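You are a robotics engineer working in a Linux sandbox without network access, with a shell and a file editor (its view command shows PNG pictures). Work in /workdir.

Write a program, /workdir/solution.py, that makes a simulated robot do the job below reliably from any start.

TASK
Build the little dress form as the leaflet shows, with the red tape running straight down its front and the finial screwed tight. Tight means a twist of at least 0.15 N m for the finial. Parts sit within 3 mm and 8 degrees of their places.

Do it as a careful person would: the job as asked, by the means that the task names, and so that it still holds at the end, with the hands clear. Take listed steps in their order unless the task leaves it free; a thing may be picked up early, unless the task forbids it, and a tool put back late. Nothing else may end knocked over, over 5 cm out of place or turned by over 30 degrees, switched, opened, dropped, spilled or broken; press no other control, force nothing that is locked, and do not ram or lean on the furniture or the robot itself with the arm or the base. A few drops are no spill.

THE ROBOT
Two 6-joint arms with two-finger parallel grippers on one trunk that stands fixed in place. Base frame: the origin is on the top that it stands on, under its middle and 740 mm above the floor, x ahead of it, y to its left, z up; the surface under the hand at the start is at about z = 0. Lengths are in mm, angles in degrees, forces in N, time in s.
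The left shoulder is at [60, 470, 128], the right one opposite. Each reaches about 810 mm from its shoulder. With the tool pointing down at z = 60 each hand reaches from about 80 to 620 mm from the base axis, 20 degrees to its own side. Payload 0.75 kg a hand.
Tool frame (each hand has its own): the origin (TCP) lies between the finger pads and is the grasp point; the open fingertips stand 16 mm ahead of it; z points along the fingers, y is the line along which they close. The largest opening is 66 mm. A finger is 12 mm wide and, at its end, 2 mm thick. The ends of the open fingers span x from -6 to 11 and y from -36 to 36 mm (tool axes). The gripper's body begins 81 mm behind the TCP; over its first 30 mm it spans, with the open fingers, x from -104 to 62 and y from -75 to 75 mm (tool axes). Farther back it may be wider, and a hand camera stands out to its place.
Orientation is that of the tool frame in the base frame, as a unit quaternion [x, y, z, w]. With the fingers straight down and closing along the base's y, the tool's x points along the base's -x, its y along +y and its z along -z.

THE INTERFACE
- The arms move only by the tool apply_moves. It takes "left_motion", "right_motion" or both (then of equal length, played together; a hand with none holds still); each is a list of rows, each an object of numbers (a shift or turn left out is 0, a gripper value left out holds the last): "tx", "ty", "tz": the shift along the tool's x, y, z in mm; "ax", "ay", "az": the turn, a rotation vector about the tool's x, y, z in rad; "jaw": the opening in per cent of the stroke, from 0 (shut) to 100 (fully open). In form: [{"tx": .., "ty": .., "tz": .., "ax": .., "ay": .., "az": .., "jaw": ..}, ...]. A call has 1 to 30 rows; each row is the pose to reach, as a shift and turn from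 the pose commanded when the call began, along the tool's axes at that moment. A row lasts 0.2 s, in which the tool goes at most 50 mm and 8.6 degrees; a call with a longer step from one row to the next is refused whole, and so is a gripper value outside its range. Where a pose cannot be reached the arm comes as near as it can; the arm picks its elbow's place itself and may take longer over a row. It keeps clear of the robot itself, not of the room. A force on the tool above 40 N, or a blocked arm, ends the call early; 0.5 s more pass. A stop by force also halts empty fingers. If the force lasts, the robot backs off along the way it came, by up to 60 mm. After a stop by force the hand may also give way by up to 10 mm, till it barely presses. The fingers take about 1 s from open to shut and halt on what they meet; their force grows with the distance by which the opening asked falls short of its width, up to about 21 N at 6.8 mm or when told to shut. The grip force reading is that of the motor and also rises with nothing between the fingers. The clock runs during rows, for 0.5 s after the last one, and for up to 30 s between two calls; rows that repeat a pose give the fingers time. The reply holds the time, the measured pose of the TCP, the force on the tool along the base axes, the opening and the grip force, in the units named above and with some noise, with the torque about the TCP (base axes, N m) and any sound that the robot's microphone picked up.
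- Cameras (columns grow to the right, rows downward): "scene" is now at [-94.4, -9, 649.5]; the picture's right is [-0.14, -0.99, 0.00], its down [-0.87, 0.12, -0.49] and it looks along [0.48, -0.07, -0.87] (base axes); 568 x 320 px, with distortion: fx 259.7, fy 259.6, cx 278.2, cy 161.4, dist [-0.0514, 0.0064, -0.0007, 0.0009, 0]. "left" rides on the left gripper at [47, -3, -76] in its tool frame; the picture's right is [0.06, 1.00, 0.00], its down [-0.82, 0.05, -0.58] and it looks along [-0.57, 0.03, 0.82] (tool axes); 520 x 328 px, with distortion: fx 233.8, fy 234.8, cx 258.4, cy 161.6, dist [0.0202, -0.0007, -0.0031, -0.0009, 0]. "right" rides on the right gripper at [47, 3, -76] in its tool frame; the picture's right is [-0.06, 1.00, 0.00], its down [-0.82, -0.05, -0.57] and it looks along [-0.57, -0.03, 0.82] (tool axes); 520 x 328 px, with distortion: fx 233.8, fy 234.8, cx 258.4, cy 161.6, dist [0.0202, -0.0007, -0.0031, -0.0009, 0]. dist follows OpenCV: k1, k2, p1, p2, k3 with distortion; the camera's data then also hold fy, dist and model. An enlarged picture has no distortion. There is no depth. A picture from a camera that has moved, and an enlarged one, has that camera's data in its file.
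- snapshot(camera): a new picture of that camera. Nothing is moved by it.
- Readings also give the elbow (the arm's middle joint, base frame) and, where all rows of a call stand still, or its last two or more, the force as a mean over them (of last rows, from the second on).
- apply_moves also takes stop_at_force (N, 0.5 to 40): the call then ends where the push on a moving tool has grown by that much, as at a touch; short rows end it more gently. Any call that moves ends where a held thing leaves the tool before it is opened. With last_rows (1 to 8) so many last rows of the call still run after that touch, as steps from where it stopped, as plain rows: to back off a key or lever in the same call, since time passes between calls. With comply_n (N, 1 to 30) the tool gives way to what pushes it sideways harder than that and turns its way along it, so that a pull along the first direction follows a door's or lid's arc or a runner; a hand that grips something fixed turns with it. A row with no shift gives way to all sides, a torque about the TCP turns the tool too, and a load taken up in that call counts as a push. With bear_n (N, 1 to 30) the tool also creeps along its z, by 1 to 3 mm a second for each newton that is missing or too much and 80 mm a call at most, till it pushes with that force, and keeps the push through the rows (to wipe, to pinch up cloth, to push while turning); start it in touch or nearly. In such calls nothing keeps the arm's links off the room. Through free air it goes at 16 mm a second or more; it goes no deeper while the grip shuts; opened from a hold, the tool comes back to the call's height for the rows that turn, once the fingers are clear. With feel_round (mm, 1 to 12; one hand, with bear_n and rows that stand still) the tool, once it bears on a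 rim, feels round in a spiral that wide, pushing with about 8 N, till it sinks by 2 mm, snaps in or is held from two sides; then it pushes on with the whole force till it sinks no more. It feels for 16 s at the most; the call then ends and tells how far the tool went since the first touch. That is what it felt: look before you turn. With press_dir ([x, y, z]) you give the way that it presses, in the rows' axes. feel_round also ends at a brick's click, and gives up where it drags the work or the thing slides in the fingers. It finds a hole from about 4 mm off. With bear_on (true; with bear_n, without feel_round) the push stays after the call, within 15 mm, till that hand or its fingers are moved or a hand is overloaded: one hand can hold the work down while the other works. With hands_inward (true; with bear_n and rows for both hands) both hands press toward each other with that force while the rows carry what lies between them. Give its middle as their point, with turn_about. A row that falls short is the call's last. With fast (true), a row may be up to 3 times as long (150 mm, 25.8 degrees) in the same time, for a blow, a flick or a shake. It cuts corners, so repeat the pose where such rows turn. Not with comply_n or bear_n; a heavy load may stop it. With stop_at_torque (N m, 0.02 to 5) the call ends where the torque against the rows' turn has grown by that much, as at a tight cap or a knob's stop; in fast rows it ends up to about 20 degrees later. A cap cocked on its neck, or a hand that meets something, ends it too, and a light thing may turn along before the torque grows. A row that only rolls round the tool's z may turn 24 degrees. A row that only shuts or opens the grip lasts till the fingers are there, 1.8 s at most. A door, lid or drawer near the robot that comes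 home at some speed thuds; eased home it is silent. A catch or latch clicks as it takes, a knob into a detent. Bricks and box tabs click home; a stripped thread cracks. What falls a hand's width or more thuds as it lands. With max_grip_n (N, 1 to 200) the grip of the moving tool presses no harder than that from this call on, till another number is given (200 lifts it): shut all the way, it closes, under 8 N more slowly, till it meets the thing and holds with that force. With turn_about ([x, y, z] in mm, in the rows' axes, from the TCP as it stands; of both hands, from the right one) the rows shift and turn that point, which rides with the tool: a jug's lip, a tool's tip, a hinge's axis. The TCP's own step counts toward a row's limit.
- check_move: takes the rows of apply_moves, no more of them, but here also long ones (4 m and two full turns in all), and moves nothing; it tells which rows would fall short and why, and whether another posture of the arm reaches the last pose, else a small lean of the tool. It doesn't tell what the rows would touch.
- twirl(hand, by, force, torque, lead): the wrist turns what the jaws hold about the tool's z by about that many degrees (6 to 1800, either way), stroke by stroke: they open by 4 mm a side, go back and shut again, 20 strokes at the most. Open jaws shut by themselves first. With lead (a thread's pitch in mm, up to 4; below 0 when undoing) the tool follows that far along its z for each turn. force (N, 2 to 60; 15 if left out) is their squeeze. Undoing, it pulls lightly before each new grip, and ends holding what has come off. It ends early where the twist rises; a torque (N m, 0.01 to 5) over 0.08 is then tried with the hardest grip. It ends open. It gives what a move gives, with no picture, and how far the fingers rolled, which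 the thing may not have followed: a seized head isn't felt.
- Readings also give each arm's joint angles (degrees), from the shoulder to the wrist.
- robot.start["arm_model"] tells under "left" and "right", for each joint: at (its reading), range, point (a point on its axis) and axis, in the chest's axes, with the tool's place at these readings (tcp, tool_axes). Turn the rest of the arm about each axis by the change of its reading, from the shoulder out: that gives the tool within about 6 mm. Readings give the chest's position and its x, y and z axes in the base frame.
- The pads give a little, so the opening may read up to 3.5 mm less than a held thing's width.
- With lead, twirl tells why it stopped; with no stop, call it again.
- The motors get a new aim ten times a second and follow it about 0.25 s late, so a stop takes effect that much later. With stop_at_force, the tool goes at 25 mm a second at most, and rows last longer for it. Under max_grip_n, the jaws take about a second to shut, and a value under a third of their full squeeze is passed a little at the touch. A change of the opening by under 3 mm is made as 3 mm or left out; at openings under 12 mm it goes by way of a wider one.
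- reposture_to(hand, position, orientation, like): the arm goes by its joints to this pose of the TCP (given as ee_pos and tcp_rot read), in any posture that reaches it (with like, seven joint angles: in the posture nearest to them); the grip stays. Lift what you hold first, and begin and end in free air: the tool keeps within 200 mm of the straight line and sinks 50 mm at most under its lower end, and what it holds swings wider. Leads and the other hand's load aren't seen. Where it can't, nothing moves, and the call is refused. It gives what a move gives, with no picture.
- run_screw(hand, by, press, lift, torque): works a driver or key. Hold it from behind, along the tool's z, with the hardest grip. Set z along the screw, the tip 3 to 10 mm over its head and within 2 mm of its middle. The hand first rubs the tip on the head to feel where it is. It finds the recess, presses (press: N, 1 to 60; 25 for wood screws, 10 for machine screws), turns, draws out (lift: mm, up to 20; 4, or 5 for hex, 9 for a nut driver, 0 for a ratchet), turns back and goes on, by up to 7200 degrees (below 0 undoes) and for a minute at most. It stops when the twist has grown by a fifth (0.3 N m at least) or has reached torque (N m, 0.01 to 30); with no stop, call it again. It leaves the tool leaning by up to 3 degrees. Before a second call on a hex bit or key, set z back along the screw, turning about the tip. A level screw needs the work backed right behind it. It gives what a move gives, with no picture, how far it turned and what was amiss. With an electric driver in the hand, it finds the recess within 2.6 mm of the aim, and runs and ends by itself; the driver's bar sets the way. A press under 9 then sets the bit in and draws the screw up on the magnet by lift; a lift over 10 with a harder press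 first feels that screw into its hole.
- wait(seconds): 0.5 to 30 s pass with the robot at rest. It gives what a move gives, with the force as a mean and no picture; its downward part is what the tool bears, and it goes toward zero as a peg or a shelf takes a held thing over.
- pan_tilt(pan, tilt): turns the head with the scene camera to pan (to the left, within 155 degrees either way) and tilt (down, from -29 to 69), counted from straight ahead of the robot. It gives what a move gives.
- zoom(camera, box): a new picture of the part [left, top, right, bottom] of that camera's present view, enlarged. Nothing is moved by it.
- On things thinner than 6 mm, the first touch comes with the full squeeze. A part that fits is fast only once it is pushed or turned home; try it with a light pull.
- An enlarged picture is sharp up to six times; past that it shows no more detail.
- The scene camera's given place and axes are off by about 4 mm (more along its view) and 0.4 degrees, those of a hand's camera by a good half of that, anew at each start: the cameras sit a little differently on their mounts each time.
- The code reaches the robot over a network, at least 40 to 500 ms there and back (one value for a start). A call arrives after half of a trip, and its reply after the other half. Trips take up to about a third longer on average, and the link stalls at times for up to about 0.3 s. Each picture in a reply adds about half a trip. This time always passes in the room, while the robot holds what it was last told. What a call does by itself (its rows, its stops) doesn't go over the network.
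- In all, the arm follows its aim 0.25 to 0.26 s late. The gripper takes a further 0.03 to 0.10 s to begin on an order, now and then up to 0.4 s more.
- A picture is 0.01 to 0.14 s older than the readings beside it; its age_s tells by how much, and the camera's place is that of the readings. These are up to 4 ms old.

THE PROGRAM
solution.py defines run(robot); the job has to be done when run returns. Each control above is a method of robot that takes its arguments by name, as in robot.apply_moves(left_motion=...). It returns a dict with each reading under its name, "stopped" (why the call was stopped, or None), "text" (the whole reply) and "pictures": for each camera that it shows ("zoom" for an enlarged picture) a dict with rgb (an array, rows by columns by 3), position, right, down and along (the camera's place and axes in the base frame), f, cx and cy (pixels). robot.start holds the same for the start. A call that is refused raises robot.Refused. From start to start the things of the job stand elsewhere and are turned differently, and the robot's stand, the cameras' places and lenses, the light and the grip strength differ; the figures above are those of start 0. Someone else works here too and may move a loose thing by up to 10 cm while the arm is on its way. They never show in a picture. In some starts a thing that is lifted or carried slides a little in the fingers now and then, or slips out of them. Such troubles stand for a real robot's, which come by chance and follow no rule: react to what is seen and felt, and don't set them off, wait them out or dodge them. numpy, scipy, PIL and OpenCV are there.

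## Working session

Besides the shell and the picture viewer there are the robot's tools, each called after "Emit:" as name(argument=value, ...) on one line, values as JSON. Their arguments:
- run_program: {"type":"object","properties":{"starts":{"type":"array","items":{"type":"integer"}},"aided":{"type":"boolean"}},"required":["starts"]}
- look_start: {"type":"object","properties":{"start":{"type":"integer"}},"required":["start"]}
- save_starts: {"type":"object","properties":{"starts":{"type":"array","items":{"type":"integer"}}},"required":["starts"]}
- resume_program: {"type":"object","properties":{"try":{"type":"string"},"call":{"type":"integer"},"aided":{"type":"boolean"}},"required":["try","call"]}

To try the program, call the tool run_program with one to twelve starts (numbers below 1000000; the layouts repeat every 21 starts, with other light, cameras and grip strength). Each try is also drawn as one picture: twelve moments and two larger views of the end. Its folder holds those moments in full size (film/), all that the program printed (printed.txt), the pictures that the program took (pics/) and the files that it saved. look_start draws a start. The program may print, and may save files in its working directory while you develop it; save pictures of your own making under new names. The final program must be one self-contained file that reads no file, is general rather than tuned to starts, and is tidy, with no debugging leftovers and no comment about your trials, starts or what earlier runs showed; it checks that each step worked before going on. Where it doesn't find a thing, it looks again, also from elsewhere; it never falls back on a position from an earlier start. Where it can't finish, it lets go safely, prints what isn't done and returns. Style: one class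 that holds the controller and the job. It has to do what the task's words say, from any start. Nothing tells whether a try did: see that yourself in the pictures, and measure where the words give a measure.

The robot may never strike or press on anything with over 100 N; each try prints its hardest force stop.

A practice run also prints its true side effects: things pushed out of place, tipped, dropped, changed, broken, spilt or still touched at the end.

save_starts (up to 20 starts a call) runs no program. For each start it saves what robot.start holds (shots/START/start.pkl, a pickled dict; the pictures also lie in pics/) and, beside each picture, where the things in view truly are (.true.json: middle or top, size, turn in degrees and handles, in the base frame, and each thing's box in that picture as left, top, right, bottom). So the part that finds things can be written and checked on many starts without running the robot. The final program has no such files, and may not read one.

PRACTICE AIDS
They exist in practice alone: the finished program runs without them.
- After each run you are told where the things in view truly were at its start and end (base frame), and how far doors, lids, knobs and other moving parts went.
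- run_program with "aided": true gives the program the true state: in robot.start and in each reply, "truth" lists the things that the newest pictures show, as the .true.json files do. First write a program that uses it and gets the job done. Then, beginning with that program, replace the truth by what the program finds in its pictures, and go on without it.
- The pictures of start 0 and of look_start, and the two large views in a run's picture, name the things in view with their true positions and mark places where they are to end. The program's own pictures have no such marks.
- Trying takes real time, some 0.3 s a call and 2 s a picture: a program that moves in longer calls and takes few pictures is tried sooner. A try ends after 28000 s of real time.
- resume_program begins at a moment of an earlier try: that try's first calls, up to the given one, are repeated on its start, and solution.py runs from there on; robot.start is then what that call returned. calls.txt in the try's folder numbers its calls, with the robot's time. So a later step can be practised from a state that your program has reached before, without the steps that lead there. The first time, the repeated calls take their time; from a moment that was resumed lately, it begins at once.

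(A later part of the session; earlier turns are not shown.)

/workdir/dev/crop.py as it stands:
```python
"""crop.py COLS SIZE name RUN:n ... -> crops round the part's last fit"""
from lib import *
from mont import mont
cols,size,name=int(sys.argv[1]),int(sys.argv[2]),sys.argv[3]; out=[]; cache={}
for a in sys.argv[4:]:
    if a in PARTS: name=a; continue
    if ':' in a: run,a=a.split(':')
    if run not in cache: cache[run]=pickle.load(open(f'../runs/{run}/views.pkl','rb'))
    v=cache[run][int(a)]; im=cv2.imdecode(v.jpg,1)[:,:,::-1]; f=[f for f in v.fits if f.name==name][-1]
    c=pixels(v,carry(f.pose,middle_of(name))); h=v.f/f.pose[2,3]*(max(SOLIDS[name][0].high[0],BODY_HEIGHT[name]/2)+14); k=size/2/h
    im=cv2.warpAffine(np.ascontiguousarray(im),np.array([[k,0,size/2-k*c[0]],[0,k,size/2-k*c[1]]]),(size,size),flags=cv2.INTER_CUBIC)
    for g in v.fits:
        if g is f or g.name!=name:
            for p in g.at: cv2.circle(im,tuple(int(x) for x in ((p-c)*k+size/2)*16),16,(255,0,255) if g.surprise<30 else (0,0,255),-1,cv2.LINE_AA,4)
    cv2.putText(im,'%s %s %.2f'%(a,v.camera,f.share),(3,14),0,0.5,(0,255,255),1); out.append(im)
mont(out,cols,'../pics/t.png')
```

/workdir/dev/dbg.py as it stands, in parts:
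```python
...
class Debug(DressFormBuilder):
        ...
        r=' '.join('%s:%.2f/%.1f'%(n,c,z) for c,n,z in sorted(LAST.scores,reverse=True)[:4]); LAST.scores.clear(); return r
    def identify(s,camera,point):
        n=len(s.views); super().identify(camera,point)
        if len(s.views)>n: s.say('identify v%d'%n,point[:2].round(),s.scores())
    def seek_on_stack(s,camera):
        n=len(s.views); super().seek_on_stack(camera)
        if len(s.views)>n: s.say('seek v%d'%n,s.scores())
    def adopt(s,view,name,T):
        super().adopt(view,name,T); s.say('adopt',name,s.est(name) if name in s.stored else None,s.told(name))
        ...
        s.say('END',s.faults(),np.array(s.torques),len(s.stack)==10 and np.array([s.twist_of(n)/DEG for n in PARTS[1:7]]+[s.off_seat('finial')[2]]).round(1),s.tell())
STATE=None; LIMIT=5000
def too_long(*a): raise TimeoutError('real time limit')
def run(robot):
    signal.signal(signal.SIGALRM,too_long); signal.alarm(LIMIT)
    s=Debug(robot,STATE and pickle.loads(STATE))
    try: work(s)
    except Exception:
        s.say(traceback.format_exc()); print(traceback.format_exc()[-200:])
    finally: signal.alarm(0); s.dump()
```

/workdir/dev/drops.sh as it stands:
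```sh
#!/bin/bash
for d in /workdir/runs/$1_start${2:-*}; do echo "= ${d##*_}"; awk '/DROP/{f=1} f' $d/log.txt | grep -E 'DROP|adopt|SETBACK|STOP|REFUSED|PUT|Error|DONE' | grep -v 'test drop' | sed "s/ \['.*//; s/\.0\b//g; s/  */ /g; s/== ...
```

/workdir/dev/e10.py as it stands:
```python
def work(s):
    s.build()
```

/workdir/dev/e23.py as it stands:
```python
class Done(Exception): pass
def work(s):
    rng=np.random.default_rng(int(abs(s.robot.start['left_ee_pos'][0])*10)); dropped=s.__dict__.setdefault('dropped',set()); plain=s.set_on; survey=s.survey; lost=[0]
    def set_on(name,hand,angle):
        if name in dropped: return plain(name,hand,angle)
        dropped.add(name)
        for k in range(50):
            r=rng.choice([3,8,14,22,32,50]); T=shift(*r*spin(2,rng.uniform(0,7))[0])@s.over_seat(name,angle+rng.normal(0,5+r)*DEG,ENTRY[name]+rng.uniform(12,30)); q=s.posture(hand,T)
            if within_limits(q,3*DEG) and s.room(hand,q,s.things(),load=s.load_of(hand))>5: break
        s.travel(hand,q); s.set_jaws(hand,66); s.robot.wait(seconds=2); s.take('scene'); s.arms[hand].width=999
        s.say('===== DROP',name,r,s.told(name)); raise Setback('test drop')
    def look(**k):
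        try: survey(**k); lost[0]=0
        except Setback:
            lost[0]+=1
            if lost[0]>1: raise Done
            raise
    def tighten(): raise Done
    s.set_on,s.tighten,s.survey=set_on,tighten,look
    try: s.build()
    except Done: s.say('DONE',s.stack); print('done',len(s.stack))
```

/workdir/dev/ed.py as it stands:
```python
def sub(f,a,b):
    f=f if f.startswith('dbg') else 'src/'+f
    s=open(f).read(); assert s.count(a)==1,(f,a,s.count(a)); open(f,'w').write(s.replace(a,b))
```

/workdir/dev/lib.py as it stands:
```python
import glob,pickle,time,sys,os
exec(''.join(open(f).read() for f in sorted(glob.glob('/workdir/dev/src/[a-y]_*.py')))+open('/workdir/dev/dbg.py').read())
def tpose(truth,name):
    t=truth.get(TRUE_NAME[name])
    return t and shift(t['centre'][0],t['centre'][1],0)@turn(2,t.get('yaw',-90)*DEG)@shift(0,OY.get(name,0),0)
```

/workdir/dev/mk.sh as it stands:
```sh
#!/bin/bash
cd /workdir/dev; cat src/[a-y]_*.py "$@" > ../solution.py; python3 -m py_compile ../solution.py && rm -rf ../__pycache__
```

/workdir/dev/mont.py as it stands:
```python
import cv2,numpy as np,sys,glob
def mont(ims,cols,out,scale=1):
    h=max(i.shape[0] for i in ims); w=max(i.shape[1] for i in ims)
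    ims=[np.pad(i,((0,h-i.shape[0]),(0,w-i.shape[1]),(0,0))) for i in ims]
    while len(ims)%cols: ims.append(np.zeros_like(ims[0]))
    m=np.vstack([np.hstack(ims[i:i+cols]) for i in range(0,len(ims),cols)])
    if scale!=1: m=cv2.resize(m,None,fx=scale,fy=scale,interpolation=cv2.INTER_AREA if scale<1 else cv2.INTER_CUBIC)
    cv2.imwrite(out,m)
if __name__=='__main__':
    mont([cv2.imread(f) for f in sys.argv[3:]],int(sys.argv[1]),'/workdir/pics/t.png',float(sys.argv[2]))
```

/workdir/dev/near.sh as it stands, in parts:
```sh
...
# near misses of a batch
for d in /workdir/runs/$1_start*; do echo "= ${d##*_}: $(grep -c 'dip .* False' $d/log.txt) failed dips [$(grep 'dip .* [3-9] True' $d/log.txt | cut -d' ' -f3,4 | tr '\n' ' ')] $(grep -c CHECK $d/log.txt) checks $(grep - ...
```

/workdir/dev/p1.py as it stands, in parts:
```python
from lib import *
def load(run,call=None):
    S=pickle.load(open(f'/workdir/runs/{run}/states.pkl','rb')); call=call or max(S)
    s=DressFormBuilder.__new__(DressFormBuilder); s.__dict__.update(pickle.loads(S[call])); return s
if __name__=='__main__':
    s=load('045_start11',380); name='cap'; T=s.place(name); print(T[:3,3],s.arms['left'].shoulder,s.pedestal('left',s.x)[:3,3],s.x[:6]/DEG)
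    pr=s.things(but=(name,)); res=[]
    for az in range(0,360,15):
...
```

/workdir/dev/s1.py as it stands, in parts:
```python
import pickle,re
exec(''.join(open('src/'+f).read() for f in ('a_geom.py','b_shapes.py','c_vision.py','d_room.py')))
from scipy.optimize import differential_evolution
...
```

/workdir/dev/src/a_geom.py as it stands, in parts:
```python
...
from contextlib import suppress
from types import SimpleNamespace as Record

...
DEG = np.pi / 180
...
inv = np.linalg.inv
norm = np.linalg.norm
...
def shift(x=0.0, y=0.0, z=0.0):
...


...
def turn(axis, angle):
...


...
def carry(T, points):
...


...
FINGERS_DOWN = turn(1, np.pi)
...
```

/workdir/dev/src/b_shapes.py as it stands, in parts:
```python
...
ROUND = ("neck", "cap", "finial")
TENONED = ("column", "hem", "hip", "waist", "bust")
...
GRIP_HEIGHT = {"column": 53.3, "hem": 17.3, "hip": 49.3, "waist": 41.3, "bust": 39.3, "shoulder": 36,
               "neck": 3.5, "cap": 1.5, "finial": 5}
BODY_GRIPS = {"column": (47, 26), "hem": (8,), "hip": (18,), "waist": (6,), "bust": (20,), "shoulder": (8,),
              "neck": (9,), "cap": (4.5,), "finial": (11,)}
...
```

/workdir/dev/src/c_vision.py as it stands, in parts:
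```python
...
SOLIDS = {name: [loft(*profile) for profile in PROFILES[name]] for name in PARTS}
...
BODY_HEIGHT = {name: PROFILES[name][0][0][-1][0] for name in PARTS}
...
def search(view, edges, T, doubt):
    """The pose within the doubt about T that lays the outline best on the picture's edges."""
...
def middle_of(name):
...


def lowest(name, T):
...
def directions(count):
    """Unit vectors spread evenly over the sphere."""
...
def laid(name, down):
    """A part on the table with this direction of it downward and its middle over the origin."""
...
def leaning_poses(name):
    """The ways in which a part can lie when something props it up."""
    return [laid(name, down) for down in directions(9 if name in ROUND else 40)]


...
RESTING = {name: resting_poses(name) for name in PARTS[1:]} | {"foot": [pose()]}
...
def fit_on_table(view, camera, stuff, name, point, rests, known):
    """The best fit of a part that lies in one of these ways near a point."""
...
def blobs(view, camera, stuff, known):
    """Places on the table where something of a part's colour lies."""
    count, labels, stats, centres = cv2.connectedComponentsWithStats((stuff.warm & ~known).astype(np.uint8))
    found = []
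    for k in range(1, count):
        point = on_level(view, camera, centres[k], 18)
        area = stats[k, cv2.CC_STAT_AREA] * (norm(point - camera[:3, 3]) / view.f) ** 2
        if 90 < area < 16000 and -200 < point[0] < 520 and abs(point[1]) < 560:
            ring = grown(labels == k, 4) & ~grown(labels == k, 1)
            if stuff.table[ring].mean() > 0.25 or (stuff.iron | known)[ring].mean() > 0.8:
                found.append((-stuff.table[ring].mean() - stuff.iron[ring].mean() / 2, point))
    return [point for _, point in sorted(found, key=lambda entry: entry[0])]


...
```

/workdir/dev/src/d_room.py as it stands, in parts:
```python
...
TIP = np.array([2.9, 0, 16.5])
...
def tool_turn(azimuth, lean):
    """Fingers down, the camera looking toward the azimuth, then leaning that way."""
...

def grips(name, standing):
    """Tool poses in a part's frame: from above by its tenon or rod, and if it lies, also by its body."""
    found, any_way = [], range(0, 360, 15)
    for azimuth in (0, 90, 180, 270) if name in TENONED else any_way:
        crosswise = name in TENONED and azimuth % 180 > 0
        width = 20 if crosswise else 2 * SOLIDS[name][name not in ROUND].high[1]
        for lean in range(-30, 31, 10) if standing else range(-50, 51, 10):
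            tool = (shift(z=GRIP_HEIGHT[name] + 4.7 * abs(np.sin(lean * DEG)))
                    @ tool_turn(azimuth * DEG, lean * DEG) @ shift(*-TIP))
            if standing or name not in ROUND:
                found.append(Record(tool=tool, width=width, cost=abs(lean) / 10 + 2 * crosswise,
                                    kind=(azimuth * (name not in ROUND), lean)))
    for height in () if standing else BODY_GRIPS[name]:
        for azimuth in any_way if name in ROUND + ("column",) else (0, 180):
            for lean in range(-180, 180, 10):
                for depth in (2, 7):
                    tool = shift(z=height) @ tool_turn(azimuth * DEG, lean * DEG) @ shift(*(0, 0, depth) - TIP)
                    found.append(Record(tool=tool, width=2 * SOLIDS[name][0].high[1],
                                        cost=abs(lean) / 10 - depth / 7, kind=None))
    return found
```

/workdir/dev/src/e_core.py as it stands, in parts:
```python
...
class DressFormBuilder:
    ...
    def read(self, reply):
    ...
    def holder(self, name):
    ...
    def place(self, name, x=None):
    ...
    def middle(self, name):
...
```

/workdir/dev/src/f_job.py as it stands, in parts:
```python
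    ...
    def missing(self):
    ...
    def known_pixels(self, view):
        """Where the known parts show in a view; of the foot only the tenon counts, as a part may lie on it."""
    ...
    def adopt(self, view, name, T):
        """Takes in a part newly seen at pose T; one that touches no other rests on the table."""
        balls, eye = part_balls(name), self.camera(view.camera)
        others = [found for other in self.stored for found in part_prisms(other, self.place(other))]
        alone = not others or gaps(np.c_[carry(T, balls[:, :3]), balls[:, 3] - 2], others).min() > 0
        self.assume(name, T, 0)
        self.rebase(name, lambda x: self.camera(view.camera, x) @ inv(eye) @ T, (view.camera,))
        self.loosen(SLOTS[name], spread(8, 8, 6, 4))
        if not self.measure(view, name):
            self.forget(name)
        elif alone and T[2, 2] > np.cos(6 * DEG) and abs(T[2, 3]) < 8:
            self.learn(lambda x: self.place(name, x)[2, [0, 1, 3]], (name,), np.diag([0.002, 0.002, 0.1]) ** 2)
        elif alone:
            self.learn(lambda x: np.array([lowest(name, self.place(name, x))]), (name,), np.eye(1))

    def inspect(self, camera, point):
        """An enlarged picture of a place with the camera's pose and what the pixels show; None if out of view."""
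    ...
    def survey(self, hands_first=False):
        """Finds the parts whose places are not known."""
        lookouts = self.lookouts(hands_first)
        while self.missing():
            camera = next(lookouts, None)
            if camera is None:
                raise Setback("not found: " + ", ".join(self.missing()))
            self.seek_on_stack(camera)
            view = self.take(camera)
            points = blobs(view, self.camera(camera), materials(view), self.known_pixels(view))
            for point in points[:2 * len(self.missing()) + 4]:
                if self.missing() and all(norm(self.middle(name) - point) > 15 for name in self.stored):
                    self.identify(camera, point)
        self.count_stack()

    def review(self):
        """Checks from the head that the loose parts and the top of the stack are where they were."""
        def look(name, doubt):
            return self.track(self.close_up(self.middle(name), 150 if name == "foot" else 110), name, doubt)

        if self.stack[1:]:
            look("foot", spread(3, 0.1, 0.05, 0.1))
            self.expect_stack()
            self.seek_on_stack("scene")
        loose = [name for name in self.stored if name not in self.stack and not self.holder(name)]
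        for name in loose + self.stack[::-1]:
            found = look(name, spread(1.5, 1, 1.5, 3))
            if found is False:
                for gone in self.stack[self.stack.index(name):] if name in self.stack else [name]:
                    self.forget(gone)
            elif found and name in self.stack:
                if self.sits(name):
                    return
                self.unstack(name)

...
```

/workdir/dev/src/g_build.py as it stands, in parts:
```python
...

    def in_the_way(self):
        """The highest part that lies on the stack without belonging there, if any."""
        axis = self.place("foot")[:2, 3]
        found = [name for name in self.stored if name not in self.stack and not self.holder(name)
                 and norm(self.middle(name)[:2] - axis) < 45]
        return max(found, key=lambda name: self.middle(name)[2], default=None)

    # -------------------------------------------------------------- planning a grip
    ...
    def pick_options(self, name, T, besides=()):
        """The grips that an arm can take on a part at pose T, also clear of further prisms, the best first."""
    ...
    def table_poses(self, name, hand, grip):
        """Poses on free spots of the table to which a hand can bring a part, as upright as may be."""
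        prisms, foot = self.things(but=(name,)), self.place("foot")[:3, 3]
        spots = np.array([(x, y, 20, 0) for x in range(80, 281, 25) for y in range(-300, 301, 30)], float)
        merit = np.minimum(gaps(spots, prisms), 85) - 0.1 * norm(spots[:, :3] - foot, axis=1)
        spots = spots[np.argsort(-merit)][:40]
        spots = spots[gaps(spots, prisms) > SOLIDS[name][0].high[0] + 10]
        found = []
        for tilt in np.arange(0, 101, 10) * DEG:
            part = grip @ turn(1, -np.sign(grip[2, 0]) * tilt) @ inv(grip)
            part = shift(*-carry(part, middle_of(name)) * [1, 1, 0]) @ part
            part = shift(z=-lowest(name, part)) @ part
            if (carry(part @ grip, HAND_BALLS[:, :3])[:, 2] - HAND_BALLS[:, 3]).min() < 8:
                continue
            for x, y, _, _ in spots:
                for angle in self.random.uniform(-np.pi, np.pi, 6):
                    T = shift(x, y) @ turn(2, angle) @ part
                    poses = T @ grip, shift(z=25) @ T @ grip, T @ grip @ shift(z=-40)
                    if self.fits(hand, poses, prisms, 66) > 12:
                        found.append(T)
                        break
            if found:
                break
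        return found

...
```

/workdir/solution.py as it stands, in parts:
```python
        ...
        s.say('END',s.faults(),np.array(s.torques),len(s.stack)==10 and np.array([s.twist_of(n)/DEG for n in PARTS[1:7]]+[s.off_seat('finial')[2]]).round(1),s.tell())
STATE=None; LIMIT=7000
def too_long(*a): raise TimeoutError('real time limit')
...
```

View /workdir/pics/t.png

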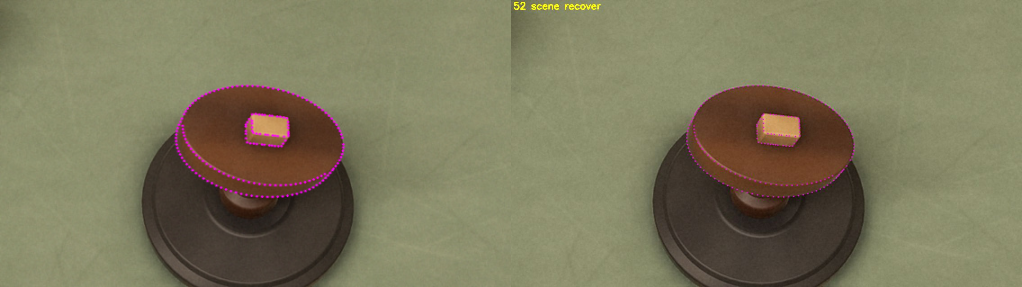

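```bash
cd /workdir/dev; python3 - <<'E'
from ed import sub
sub('f_job.py','''        elif alone:
''','''        elif alone and lowest(name, T) < 10:
''')
sub('f_job.py','one that touches no other rests on the table','a low one that touches no other rests on the table')
sub('f_job.py','''                for gone in self.stack[self.stack.index(name):] if name in self.stack else [name]:
''','''                for gone in self.pile()[self.pile().index(name):] if name in self.stack else [name]:
''')
sub('g_build.py','''    def in_the_way(self):
        """The highest part that lies on the stack without belonging there, if any."""
        axis = self.place("foot")[:2, 3]
        found = [name for name in self.stored if name not in self.stack and not self.holder(name)
                 and norm(self.middle(name)[:2] - axis) < 45]
        return max(found, key=lambda name: self.middle(name)[2], default=None)
''','''    def pile(self):
        """The stack and whatever else lies on it, from the bottom up."""
        axis = self.place("foot")[:2, 3]
        strays = [name for name in self.stored if name not in self.stack and not self.holder(name)
                  and norm(self.middle(name)[:2] - axis) < 45]
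        return self.stack + sorted(strays, key=lambda name: self.middle(name)[2])

    def in_the_way(self):
        """The highest part that lies on the stack without belonging there, if any."""
        return None if self.pile() == self.stack else self.pile()[-1]
''')
sub('dbg.py','LIMIT=5000','LIMIT=7000')
E
./mk.sh dbg.py e23.py
```

```text
(no output)
```

Emit:
run_program(starts=[200,201,202,203], aided=true)

```text
start 200: the program ran to its end; ended at 865 s after 522 calls; force stops 0; side effects: none; picture: runs/054_start200/film.png
truly, at the start (base frame, mm): turned column middle [278.0, -23.0, 32.0], turned -168.0 degrees; hem plate middle [188.0, -204.0, 14.0], turned -120.0 degrees; hip section middle [19.0, 303.0, 30.0], turned 2.0 degrees; waist section middle [213.0, -89.0, 26.0], turned 175.0 degrees; bust section middle [365.0, 94.0, 25.0], turned -61.0 degrees; shoulder section middle [370.0, -90.0, 33.0], turned 28.0 degrees; neck piece middle [88.0, -235.0, 9.0], turned -133.0 degrees; neck cap middle [112.0, 354.0, 5.0], turned 48.0 degrees; finial middle [309.0, 379.0, 15.0], turned 21.0 degrees; leaflet middle [443.0, 417.0, 133.0], turned -90.0 degrees; iron foot middle [180.0, 100.0, 17.0], turned -90.0 degrees
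truly, at the end (base frame, mm): turned column middle [180.0, 100.0, 54.0], turned 89.0 degrees; hem plate middle [180.0, 100.0, 88.0], turned 89.0 degrees; hip section middle [181.0, 101.0, 120.0], turned -92.0 degrees; waist section middle [182.0, -60.0, 23.0], turned -164.0 degrees; bust section middle [365.0, 94.0, 25.0], turned -61.0 degrees; shoulder section middle [370.0, -90.0, 33.0], turned 28.0 degrees; neck piece middle [88.0, -235.0, 9.0], turned -133.0 degrees; neck cap middle [112.0, 354.0, 5.0], turned 48.0 degrees; finial middle [309.0, 379.0, 15.0], turned 21.0 degrees; leaflet middle [443.0, 417.0, 133.0], turned -90.0 degrees
Gave up (no hand can take the waist). Not done: not built in: waist, bust, shoulder, neck, cap, finial.

start 201: the program ran to its end; ended at 656 s after 406 calls; force stops 0; side effects: none; picture: runs/054_start201/film.png
truly, at the start (base frame, mm): turned column middle [137.0, 330.0, 32.0], turned -140.0 degrees; hem plate middle [174.0, -370.0, 14.0], turned -1.0 degrees; hip section middle [134.0, 186.0, 30.0], turned -16.0 degrees; waist section middle [65.0, -285.0, 26.0], turned -147.0 degrees; bust section middle [202.0, 96.0, 25.0], turned 162.0 degrees; shoulder section middle [236.0, -223.0, 33.0], turned -134.0 degrees; neck piece middle [66.0, -128.0, 9.0], turned 13.0 degrees; neck cap middle [10.0, 113.0, 5.0], turned -137.0 degrees; finial middle [43.0, 290.0, 15.0], turned -40.0 degrees; leaflet middle [489.0, 156.0, 133.0], turned -89.0 degrees
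truly, at the end (base frame, mm): turned column middle [180.0, -50.0, 54.0], turned 90.0 degrees; hem plate middle [180.0, -50.0, 88.0], turned -91.0 degrees; hip section middle [182.0, -51.0, 120.0], turned -91.0 degrees; waist section middle [112.0, 66.0, 23.0], turned 74.0 degrees; bust section middle [201.0, 99.0, 25.0], turned 164.0 degrees; shoulder section middle [236.0, -223.0, 33.0], turned -134.0 degrees; neck piece middle [66.0, -128.0, 9.0], turned 13.0 degrees; neck cap middle [10.0, 113.0, 5.0], turned -137.0 degrees; finial middle [43.0, 290.0, 15.0], turned -40.0 degrees; leaflet middle [489.0, 156.0, 133.0], turned -89.0 degrees
Gave up (no hand can take the waist). Not done: not built in: waist, bust, shoulder, neck, cap, finial.

start 202: the program ran to its end; ended at 395 s after 297 calls; force stops 0; side effects: none; picture: runs/054_start202/film.png
truly, at the start (base frame, mm): turned column middle [260.0, 275.0, 32.0], turned 3.0 degrees; hem plate middle [259.0, -257.0, 14.0], turned -80.0 degrees; hip section middle [63.0, 290.0, 30.0], turned 84.0 degrees; waist section middle [109.0, -318.0, 26.0], turned -100.0 degrees; bust section middle [287.0, 143.0, 25.0], turned -63.0 degrees; shoulder section middle [243.0, -427.0, 33.0], turned 95.0 degrees; neck piece middle [374.0, -54.0, 9.0], turned -148.0 degrees; neck cap middle [247.0, 390.0, 5.0], turned 32.0 degrees; finial middle [111.0, 121.0, 15.0], turned 37.0 degrees; leaflet middle [498.0, 211.0, 133.0], turned -88.0 degrees
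truly, at the end (base frame, mm): turned column middle [180.0, -50.0, 54.0], turned -90.0 degrees; hem plate middle [180.0, -50.0, 88.0], turned 90.0 degrees; hip section middle [99.0, -38.0, 31.0], turned -69.0 degrees; waist section middle [109.0, -318.0, 26.0], turned -100.0 degrees; bust section middle [287.0, 143.0, 25.0], turned -63.0 degrees; shoulder section middle [243.0, -427.0, 33.0], turned 95.0 degrees; neck piece middle [374.0, -54.0, 9.0], turned -148.0 degrees; neck cap middle [247.0, 390.0, 5.0], turned 32.0 degrees; finial middle [111.0, 121.0, 15.0], turned 37.0 degrees; leaflet middle [498.0, 211.0, 133.0], turned -88.0 degrees
Gave up (no hand can take the hip). Not done: not built in: hip, waist, bust, shoulder, neck, cap, finial.

start 203: the program ran to its end; ended at 611 s after 391 calls; force stops 0; side effects: none; picture: runs/054_start203/film.png
truly, at the start (base frame, mm): turned column middle [31.0, 308.0, 32.0], turned -26.0 degrees; hem plate middle [255.0, -285.0, 14.0], turned 138.0 degrees; hip section middle [43.0, 167.0, 30.0], turned 37.0 degrees; waist section middle [18.0, -229.0, 26.0], turned 21.0 degrees; bust section middle [326.0, -149.0, 25.0], turned -179.0 degrees; shoulder section middle [364.0, -294.0, 33.0], turned -83.0 degrees; neck piece middle [64.0, -81.0, 9.0], turned 53.0 degrees; neck cap middle [236.0, 140.0, 5.0], turned -170.0 degrees; finial middle [181.0, 285.0, 15.0], turned 78.0 degrees; iron foot middle [180.0, -50.0, 17.0], turned -90.0 degrees; leaflet middle [469.0, 173.0, 133.0], turned -99.0 degrees
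truly, at the end (base frame, mm): turned column middle [180.0, -50.0, 54.0], turned 90.0 degrees; hem plate middle [180.0, -50.0, 88.0], turned 90.0 degrees; hip section middle [85.0, -35.0, 28.0], turned -108.0 degrees; waist section middle [18.0, -229.0, 26.0], turned 21.0 degrees; bust section middle [326.0, -149.0, 25.0], turned -179.0 degrees; shoulder section middle [364.0, -294.0, 33.0], turned -83.0 degrees; neck piece middle [64.0, -82.0, 9.0], turned 53.0 degrees; neck cap middle [236.0, 140.0, 5.0], turned -170.0 degrees; finial middle [181.0, 285.0, 15.0], turned 78.0 degrees; leaflet middle [469.0, 173.0, 133.0], turned -99.0 degrees
Gave up (no hand can take the hip). Not done: not built in: hip, waist, bust, shoulder, neck, cap, finial.
```

```bash
cd /workdir/dev; ./drops.sh 054
```

```text
= start200
[76] DROP column 32 ([247, 31, 17], 73, 91)
[94] adopt column [ 242.8 31. 16.5 -102.7 91.6]
[110] PUT column True
[132] adopt column [279.3 0.3 31.5 16.4 0. ]
[189] STOP stopped in row 8 (right hand): the held thing left the tool; the commanded pose
[189] SETBACK the right arm did not get through: stopped in row 8 (right hand): the held t
[214] adopt hem [ 217.9 -131.2 22.5 -0.8 53.9]
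[228] PUT hem True
[249] adopt hem [280. 2.1 13.5 48.4 0. ]
[310] DROP hip 8 ([253, 45, 27], -126, 91)
[329] adopt hip [ 247.2 44.6 30. -126.1 90.5]
[344] PUT hip True
[365] adopt hip [281.4 3.4 29.5 -55.5 0.1]
[380] STOP stopped in row 13 (left hand): the held thing left the tool; the commanded pose
[380] SETBACK the left arm did not get through: stopped in row 13 (left hand): the held th
[400] adopt hip [273.4 21.9 29.5 -96.9 0. ]
[455] STOP stopped in row 9 (left hand): the held thing left the tool; the commanded pose 
[455] SETBACK the left arm did not get through: stopped in row 9 (left hand): the held thi
[474] adopt waist [ 177.5 -59.9 22.9 -163.4 90.8]
[474] SETBACK no hand can take the waist
= start201
[77] DROP column 32 ([98, 127, 17], -80, 91)
[93] adopt column [ 95.7 124.8 16.7 99.9 91.4]
[108] PUT column True
[132] adopt column [280.9 179. 31.5 72.6 0. ]
[197] DROP hem 8 ([316, 94, 14], 96, 0)
[214] adopt hem [312.7 91.8 13.5 95.4 0. ]
[273] DROP hip 3 ([184, -61, 127], -95, 13)
[277] adopt hip [180.6 -63.4 130. -94.9 12.2]
[343] DROP waist 22 ([112, 66, 23], 74, 91)
[358] adopt waist [109.3 63.9 22.8 74.2 90.9]
[358] SETBACK no hand can take the waist
= start202
[76] DROP column 3 ([185, -44, 58], -88, 15)
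[90] adopt column [181.2 -41. 62.1 -88.1 14.8]
[151] DROP hem 3 ([82, -22, 14], 58, 0)
[168] adopt hem [ 80.6 -19.7 13.5 58.7 0. ]
[227] DROP hip 50 ([99, -38, 31], -69, 113)
[243] adopt hip [ 96.7 -35.3 32.6 -69.2 113.1]
[243] SETBACK no hand can take the hip
= start203
[82] DROP column 3 ([248, -56, 24], 98, 118)
[103] adopt column [250. -53.1 21.4 -80.3 118.4]
[118] PUT column True
[138] adopt column [ 92.7 98. 17.3 -107. 89.9]
[153] PUT column True
[173] adopt column [141.8 90.1 31.5 35.6 0. ]
[236] DROP hem 3 ([180, -53, 92], -90, 12)
[240] adopt hem [182.7 -49.4 89.1 -91.1 11. ]
[311] DROP hip 14 ([85, -35, 28], -108, 104)
[337] adopt hip [ 85.1 -30.8 29.1 -108.4 102.9]
[337] SETBACK no hand can take the hip
```

```bash
cd /workdir/dev; cat >> ed.py <<'E'
def cut(f,a,b,new):
    p='src/'+f; s=open(p).read(); i=s.index(a); j=s.index(b,i) if b else len(s); open(p,'w').write(s[:i]+new+s[j:])
E
python3 - <<'E'
from ed import sub,cut
cut('d_room.py','def grips(name, standing):',None,'''def top_grips(name, leans):
    """Tool poses in a part's frame that take it from its top: by the tenon or rod, a small part by its body."""
    for azimuth in range(0, 360, 90 if name in TENONED else 15):
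        crosswise = name in TENONED and azimuth % 180 > 0
        width = 20 if crosswise else 2 * SOLIDS[name][name not in ROUND].high[1]
        for lean in leans:
            flat = max(abs(lean) - 50, 0) / 8
            tool = (shift(z=GRIP_HEIGHT[name] + 4.7 * abs(np.sin(lean * DEG)) + flat)
                    @ tool_turn(azimuth * DEG, lean * DEG) @ shift(*(0, 0, flat) - TIP))
            yield Record(tool=tool, width=width, cost=abs(lean) / 10 + 2 * crosswise,
                         kind=(azimuth * (name not in ROUND), lean))


def body_grips(name):
    """Tool poses that take a part across its body, from any side."""
    azimuths = range(0, 360, 15 if name in ROUND + ("column",) else 180)
    for height, azimuth, lean, depth in product(BODY_GRIPS[name], azimuths, range(-180, 180, 10), (2, 7)):
        tool = shift(z=height) @ tool_turn(azimuth * DEG, lean * DEG) @ shift(*(0, 0, depth) - TIP)
        yield Record(tool=tool, width=2 * SOLIDS[name][0].high[1], cost=abs(lean) / 10 - depth / 7, kind=None)


def end_grips(name):
    """Tool poses that take a lying part by its two end faces, which serves only to move it to a better spot."""
    for side, azimuth, lean in product((-90, 90), (0, 180), range(-40, 41, 10)):
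        tool = (shift(z=BODY_HEIGHT[name] / 2) @ turn(0, side * DEG) @ shift(z=SOLIDS[name][1].high[1] + 4)
                @ tool_turn(azimuth * DEG, lean * DEG) @ shift(*-TIP))
        yield Record(tool=tool, width=BODY_HEIGHT[name], cost=22 + abs(lean) / 10, kind=None)


def grips(name, standing):
    if standing:
        return [*top_grips(name, range(-30, 31, 10))]
    if name in ROUND:
        return [*body_grips(name)]
    return [*top_grips(name, range(-80, 81, 10)), *body_grips(name), *end_grips(name)]


''')
sub('a_geom.py','from types import','from itertools import product\nfrom types import')
sub('g_build.py','''        found = []
        for tilt in np.arange(0, 101, 10) * DEG:
            part = grip @ turn(1, -np.sign(grip[2, 0]) * tilt) @ inv(grip)
''','''        found, tilts = [], -np.sign(grip[2, 0]) * np.arange(0, 101, 10) * DEG
        for tool in [grip @ turn(1, tilt) for tilt in tilts] + [FINGERS_DOWN]:
            part = tool @ inv(grip)
''')
E
cat > p13.py <<'E'
from p1 import *
for arg in sys.argv[1:]:
    run,name,*c=arg.split(':'); s=load(run,*map(int,c)); T=s.place(name); o=s.pick_options(name,T); print(arg,len(o),T[:3,2].round(2))
    for k in o[:3]:
        P=s.table_poses(name,k.hand,k.grip); print('  ',k.hand,round(k.cost,1),k.kind,round(k.width),k.opening,'tilt',round(np.degrees(np.arccos(-(T@k.grip)[2,2]))),'put',len(P),P and round(np.degrees(np.arccos(min(1,P[0][2,2])))))
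E
python3 p13.py 054_start200:waist 054_start201:waist 054_start202:hip 054_start203:hip
```

```text
054_start200:waist 43 [-0.28  0.96 -0.02]
   right 11.4 (90, -80) 20 66 tilt 12 put 18 20
   left 11.4 (90, -80) 20 66 tilt 12 put 22 20
   right 20.3 (90, -70) 20 66 tilt 21 put 18 10
054_start201:waist 29 [ 0.96 -0.27 -0.02]
   left 16.2 (90, -80) 20 66 tilt 11 put 26 20
   right 16.2 (90, -80) 20 66 tilt 11 put 10 20
   left 16.9 (90, -80) 20 34 tilt 11 put 28 20
054_start202:hip 2 [-0.83 -0.4  -0.4 ]
   right 35.7 None 48 66 tilt 29 put 32 90
   right 36.7 None 48 62 tilt 29 put 31 90
054_start203:hip 4 [-0.92  0.32 -0.22]
   right 42.8 None 48 62 tilt 37 put 29 90
   right 42.9 None 48 62 tilt 37 put 29 90
   right 46.0 None 48 62 tilt 46 put 29 90
```

```bash
cd /workdir/dev; ./mk.sh dbg.py e23.py; cat > drops.sh <<'E'
#!/usr/bin/env python3
"""drops.sh RUN: one line per drop"""
import sys,re,glob
for d in sorted(glob.glob('/workdir/runs/%s_start*'%sys.argv[1])):
    print('=',d.split('_')[-1],end=''); on=0; last=''
    for l in open(d+'/log.txt'):
        m=re.match(r'\[(\d+)\] (.*)',l)
        if 'Error' in l: print(l)
        if not m: continue
        c,t=m.groups(); t=re.sub(r'\.0\b','',t); o=''
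        if 'DROP' in t: on=1; o='\n%s %s:'%(c,re.sub(r'[\[\](),]','',t[11:]))
        elif t.startswith('STOP'): on=1; o='\n%s SLIP:'%c if 'left the' in t else ' STOP(%s %s)'%(c,t[20:70])
        elif not on or 'test drop' in t or 'did not get through' in t: continue
        elif t.startswith('adopt'):
            n=[float(x) for x in re.findall(r'-?\d+\.?\d*',t)]
            bad=len(n)<10 or max(abs(n[i]-n[i+5]) for i in range(3))>13 or min(abs(n[4]-n[9]),abs(180-n[4]-n[9]) if t.split()[1] in('neck','cap') else 99)>10
            o=' BAD(%s %s %s)'%(c,t.split()[1],' '.join('%d'%x for x in n)) if bad else ' a%d'%n[4]
        elif t.startswith('PUT'): o=' put'
        elif t.startswith('grip'): o=' g%d'%float(t.split()[3])
        elif t.startswith('dip') and 'False' in t: o=' d'
        elif t.startswith('set True'): o=' SET'
        elif t.startswith(('SETBACK','REFUSED')): o=' <%s>'%t[8:].split(" ['")[0][:50]
        elif t.startswith('DONE'): o=' DONE'
        if o and (o!=last or o==' d'): print(o.replace('<','<%s '%c),end='')
        last=o or last
    print()
E
```

```text
(no output)
```

Emit:
run_program(starts=[200,201,202,203], aided=true)

```text
start 200: the program ran to its end; ended at 1200 s after 728 calls; force stops 0; side effects: df bust on the floor; picture: runs/055_start200/film.png
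truly, at the start (base frame, mm): turned column middle [278.0, -23.0, 32.0], turned -168.0 degrees; hem plate middle [188.0, -204.0, 14.0], turned -120.0 degrees; hip section middle [19.0, 303.0, 30.0], turned 2.0 degrees; waist section middle [213.0, -89.0, 26.0], turned 175.0 degrees; bust section middle [365.0, 94.0, 25.0], turned -61.0 degrees; shoulder section middle [370.0, -90.0, 33.0], turned 28.0 degrees; neck piece middle [88.0, -235.0, 9.0], turned -133.0 degrees; neck cap middle [112.0, 354.0, 5.0], turned 48.0 degrees; finial middle [309.0, 379.0, 15.0], turned 21.0 degrees; leaflet middle [443.0, 417.0, 133.0], turned -90.0 degrees; iron foot middle [180.0, 100.0, 17.0], turned -90.0 degrees
truly, at the end (base frame, mm): shoulder section middle [370.0, -90.0, 33.0], turned 28.0 degrees; neck piece middle [88.0, -235.0, 9.0], turned -133.0 degrees; neck cap middle [112.0, 354.0, 5.0], turned 48.0 degrees; finial middle [309.0, 379.0, 15.0], turned 21.0 degrees; leaflet middle [443.0, 417.0, 133.0], turned -90.0 degrees; iron foot middle [180.0, 100.0, 17.0], turned -90.0 degrees
done 5

start 201: the program ran to its end; ended at 1912 s after 1131 calls; force stops 0; side effects: none; picture: runs/055_start201/film.png
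truly, at the start (base frame, mm): turned column middle [137.0, 330.0, 32.0], turned -140.0 degrees; hem plate middle [174.0, -370.0, 14.0], turned -1.0 degrees; hip section middle [134.0, 186.0, 30.0], turned -16.0 degrees; waist section middle [65.0, -285.0, 26.0], turned -147.0 degrees; bust section middle [202.0, 96.0, 25.0], turned 162.0 degrees; shoulder section middle [236.0, -223.0, 33.0], turned -134.0 degrees; neck piece middle [66.0, -128.0, 9.0], turned 13.0 degrees; neck cap middle [10.0, 113.0, 5.0], turned -137.0 degrees; finial middle [43.0, 290.0, 15.0], turned -40.0 degrees; leaflet middle [489.0, 156.0, 133.0], turned -89.0 degrees
truly, at the end (base frame, mm): turned column middle [180.0, -50.0, 54.0], turned 89.0 degrees; hem plate middle [180.0, -50.0, 88.0], turned -91.0 degrees; hip section middle [182.0, -50.0, 120.0], turned -91.0 degrees; waist section middle [181.0, -49.0, 164.0], turned -91.0 degrees; bust section middle [178.0, -49.0, 202.0], turned -91.0 degrees; shoulder section middle [180.0, -49.0, 249.0], turned -91.0 degrees; neck piece middle [182.0, -49.0, 256.0], turned -162.0 degrees; finial middle [43.0, 290.0, 15.0], turned -40.0 degrees
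done 8

start 202: the program ran to its end; ended at 1598 s after 1138 calls; force stops 0; side effects: df cap on the floor; picture: runs/055_start202/film.png
truly, at the start (base frame, mm): turned column middle [260.0, 275.0, 32.0], turned 3.0 degrees; hem plate middle [259.0, -257.0, 14.0], turned -80.0 degrees; hip section middle [63.0, 290.0, 30.0], turned 84.0 degrees; waist section middle [109.0, -318.0, 26.0], turned -100.0 degrees; bust section middle [287.0, 143.0, 25.0], turned -63.0 degrees; shoulder section middle [243.0, -427.0, 33.0], turned 95.0 degrees; neck piece middle [374.0, -54.0, 9.0], turned -148.0 degrees; neck cap middle [247.0, 390.0, 5.0], turned 32.0 degrees; finial middle [111.0, 121.0, 15.0], turned 37.0 degrees; leaflet middle [498.0, 211.0, 133.0], turned -88.0 degrees
truly, at the end (base frame, mm): turned column middle [180.0, -50.0, 54.0], turned -90.0 degrees; hem plate middle [180.0, -50.0, 88.0], turned 91.0 degrees; hip section middle [181.0, -50.0, 120.0], turned -90.0 degrees; waist section middle [180.0, -51.0, 164.0], turned -90.0 degrees; bust section middle [177.0, -51.0, 202.0], turned -90.0 degrees; shoulder section middle [179.0, -50.0, 249.0], turned -91.0 degrees; neck piece middle [179.0, -51.0, 256.0], turned -119.0 degrees; iron foot middle [180.0, -50.0, 17.0], turned -90.0 degrees; leaflet middle [498.0, 211.0, 133.0], turned -88.0 degrees
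done 8

start 203: the program ran to its end; ended at 1654 s after 1065 calls; force stops 0; side effects: none; picture: runs/055_start203/film.png
truly, at the start (base frame, mm): turned column middle [31.0, 308.0, 32.0], turned -26.0 degrees; hem plate middle [255.0, -285.0, 14.0], turned 138.0 degrees; hip section middle [43.0, 167.0, 30.0], turned 37.0 degrees; waist section middle [18.0, -229.0, 26.0], turned 21.0 degrees; bust section middle [326.0, -149.0, 25.0], turned -179.0 degrees; shoulder section middle [364.0, -294.0, 33.0], turned -83.0 degrees; neck piece middle [64.0, -81.0, 9.0], turned 53.0 degrees; neck cap middle [236.0, 140.0, 5.0], turned -170.0 degrees; finial middle [181.0, 285.0, 15.0], turned 78.0 degrees; iron foot middle [180.0, -50.0, 17.0], turned -90.0 degrees; leaflet middle [469.0, 173.0, 133.0], turned -99.0 degrees
truly, at the end (base frame, mm): turned column middle [180.0, -50.0, 54.0], turned 89.0 degrees; hem plate middle [181.0, -49.0, 88.0], turned 89.0 degrees; hip section middle [183.0, -50.0, 120.0], turned -91.0 degrees; waist section middle [181.0, -50.0, 164.0], turned -91.0 degrees; bust section middle [178.0, -50.0, 202.0], turned -91.0 degrees; shoulder section middle [180.0, -50.0, 249.0], turned -92.0 degrees; neck piece middle [181.0, -51.0, 256.0], turned -77.0 degrees; neck cap middle [182.0, -51.0, 269.0], turned -47.0 degrees; finial middle [484.0, -37.0, 18.0], turned -53.0 degrees; leaflet middle [470.0, 173.0, 133.0], turned -99.0 degrees
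Gave up (no hand can take the finial). Not done: not built in: finial.
```

```bash
cd /workdir/dev; ./drops.sh 055
```

```text
= start200
76 column 32 230 4 17 52 91: a91 g5 put a0 g0 SET g2
190 hem 50 81 83 14 -87 0: a0 g1 SET g0
271 hip 8 192 84 126 -93 18: a18 g0 SET g1
341 waist 32 12 215 26 -109 0: a0 g0 SET g0
419 bust 3 -564 608 -715 12 87: <576 not found: bust> DONE
= start201
76 column 32 109 12 17 -122 91: a89 g7 put a0 g0 SET g3
190 hem 8 360 -12 14 -122 0: a0 g2 SET g1
273 hip 3 181 -66 127 -96 13: a12 g0 SET g0
346 waist 22 118 56 23 172 91: a90 g11 put a0 g2 d SET g3 <455 the bust is not where it was> a0 g3
490 bust 8 170 -33 208 -105 22: a22 g0 put a0 g1 d d SET g0
621 shoulder 32 221 -151 12 119 109: a109 g7 put a0 g0 SET g1
734 neck 8 56 38 13 104 90: a89 g7 put a0 g1 SET g4
855 cap 32 634 -117 15 23 76: <992 not found: cap> DONE
= start202
75 column 3 241 -31 24 -65 120: a120 g8 put a0 g0 SET g0
189 hem 3 24 -90 29 1 90: a86 g8 put a0 g0 SET g2
305 hip 50 89 -22 27 -103 90: a89 g33 put a95 g8 put a0 g0 SET g1
451 waist 3 180 -51 164 -89 0: a1 g2
480 bust 14 374 1 25 -88 0: a0 g2 SET g0
558 shoulder 50 66 -97 14 19 110: a109 g32 put a109 g5 put a0 g2 SET g1
707 neck 32 266 -158 9 92 180: a0 g1 SET g4
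790 cap 8 272 -988 -735 100 0: BAD(838 cap 111 119 10 135 168 272 -988 -735 100 0) g13 <841 the cap is hidden from the hand> <849 no hand can take the cap> <993 not found: cap> DONE
= start203
79 column 3 186 -173 17 -169 91: a91 g4 put a0 g0 SET g0
191 hem 3 277 -92 14 -177 156: a154 g18 put a178 g12 put a0 g0 SET g1
343 hip 14 73 -49 27 -130 90: a0 a89 g33 put a90 g10 put a0 g0 <478 the hip does not sit right> g0
508 waist 22 134 -150 23 88 91: a90 g11 put a0 g0 SET g0
620 bust 14 320 -86 22 -29 151: a152 g17 put a0 g2 SET g0
739 shoulder 14 165 -18 252 -71 25: a25 g0 put a0 g1 SET g1
847 neck 50 327 -238 9 -163 180: a0 g1 SET g4
928 cap 8 294 -24 5 16 180: a0 g3 SET g4
1011 finial 32 484 -37 18 -53 0: a0 <1047 no hand can take the finial>
```

```bash
cd /workdir/dev; python3 - <<'E'
import re,subprocess
L=open('../runs/055_start203/log.txt').read().split('\n'); a=[]
for i,l in enumerate(L):
    m=re.match(r'\[\d+\] grip (neck|cap)',l)
    if m:
        vs=[re.search(r' v (\d+)',x).group(1) for x in L[i:i+9] if x.startswith('   [')]; a+=[m.group(1),'055_start203:'+vs[2],vs[3]]
print(a)
s=open('crop.py').read().replace("for p in g.at:","for p in []:"); open('crop0.py','w').write(s)
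subprocess.run(['python3','crop0.py','4','300']+a)
E
grep -E '^ *\[(47[5-9]|48[0-9])\]' ../runs/055_start203/log.txt | grep hip | cut -c1-160; grep -E '^ *\[(838)\]' ../runs/055_start202/log.txt | cut -c1-160
```

```text
['neck', '055_start203:284', '285', 'neck', '055_start203:298', '299', 'cap', '055_start203:308', '309', 'cap', '055_start203:326', '327']
   [478] v 165 right hip hip:0.89/142/4 hem:1.00/24/44 hem:1.00/24/11 foot:0.85/57/2
[478] SETBACK the hip does not sit right ['set_on', 'set_on', 'confirm_seated', 'confirm_seated']
   [488] v 173 scene recover hip:0.85/154/2
   [838] v 305 scene recover cap:0.78/29/0
[838] adopt cap [111.  119.6  10.2 135.3 168.9] ([272.0, -988.0, -735.0], 100.0, 0)
[838] identify v305 [115. 108.] cap:0.64/-1.0 cap:0.63/-1.0 cap:0.63/-1.0 cap:0.62/1.0
```

View /workdir/pics/t.png

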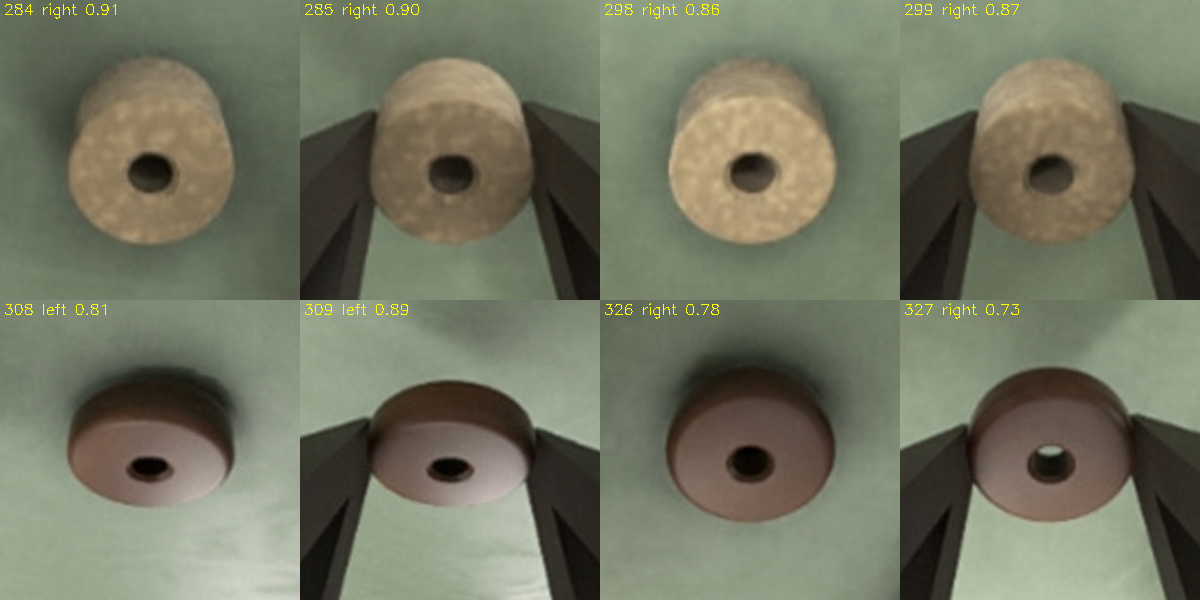

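```bash
cd /workdir/dev; awk '/DROP cap/{f=1} f' ../runs/055_start202/log.txt | grep -E 'finial|SETB|adopt' | head -14 | cut -c1-150; cd ../runs/055_start202; python3 ../../dev/mont.py 3 0.45 v304.jpg v305.jpg v306.jpg
```

```text
[790] SETBACK test drop ['step', 'advance', 'advance', 'set_on']
   [795] v 267 scene recover finial:0.87/92/1
[838] adopt cap [111.  119.6  10.2 135.3 168.9] ([272.0, -988.0, -735.0], 100.0, 0)
[841] SETBACK the cap is hidden from the hand ['advance', 'advance', 'pick', 'pick']
   [847] v 309 scene recover finial:0.87/72/1
[849] SETBACK no hand can take the cap ['step', 'advance', 'advance', 'choose_grip']
   [851] v 313 scene recover finial:0.80/69/1
[993] SETBACK not found: cap ['step', 'step', 'look', 'survey']
   [999] v 434 scene recover finial:0.78/79/1
[1138] SETBACK not found: cap ['step', 'step', 'look', 'survey']
```

View /workdir/pics/t.png

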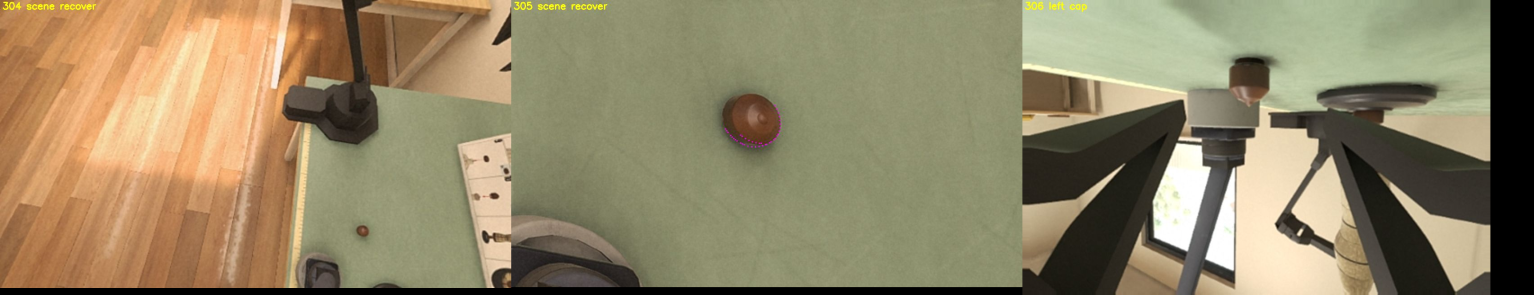

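```bash
cd /workdir/dev; python3 - <<'E'
from ed import sub,cut
sub('c_vision.py','''    """The ways in which a part can lie when something props it up."""
    return [laid(name, down) for down in directions(9 if name in ROUND else 40)]''','''    """The ways in which a part can lie when something props it up; neck and cap are alike from both ends."""
    downs = directions(9 if name in ROUND else 40)
    return [laid(name, down) for down in downs if down[2] < 0.1 or name not in ("neck", "cap")]''')
sub('c_vision.py','-200 < point[0] < 520 and abs(point[1]) < 560','-200 < point[0] < 600 and abs(point[1]) < 600')
cut('f_job.py','    def identify(','    def seek_on_stack','''    def vacant(self, point):
        return all(norm(self.middle(name) - point) > 16 for name in self.stored)

    def identify(self, camera, point):
        """Looks closely at a place, and takes in the missing part that lies there, if any."""
        def likeliest(ways, *rivals):
            found = [fit_on_table(*sight, name, point, ways(name), known) for name in self.missing()]
            return max([*rivals, *found], key=lambda guess: guess.score)

        sight, few = self.inspect(camera, point), len(self.missing()) <= 3
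        if not sight:
            return
        known = self.known_pixels(sight[0])
        best = likeliest(lambda name: RESTING[name][:1])
        if few or best.score < 0.65:
            best = likeliest(lambda name: RESTING[name][1:], best)
        if few and 0.25 < best.score < 0.75:
            best = likeliest(leaning_poses, best)
        if best.score > 0.58 and self.vacant(carry(best.pose, middle_of(best.name))):
            self.adopt(best.view, best.name, best.pose)

''')
sub('f_job.py','self.missing() and all(norm(self.middle(name) - point) > 15 for name in self.stored):','self.missing() and self.vacant(point):')
E
./mk.sh dbg.py e10.py
```

```text
(no output)
```

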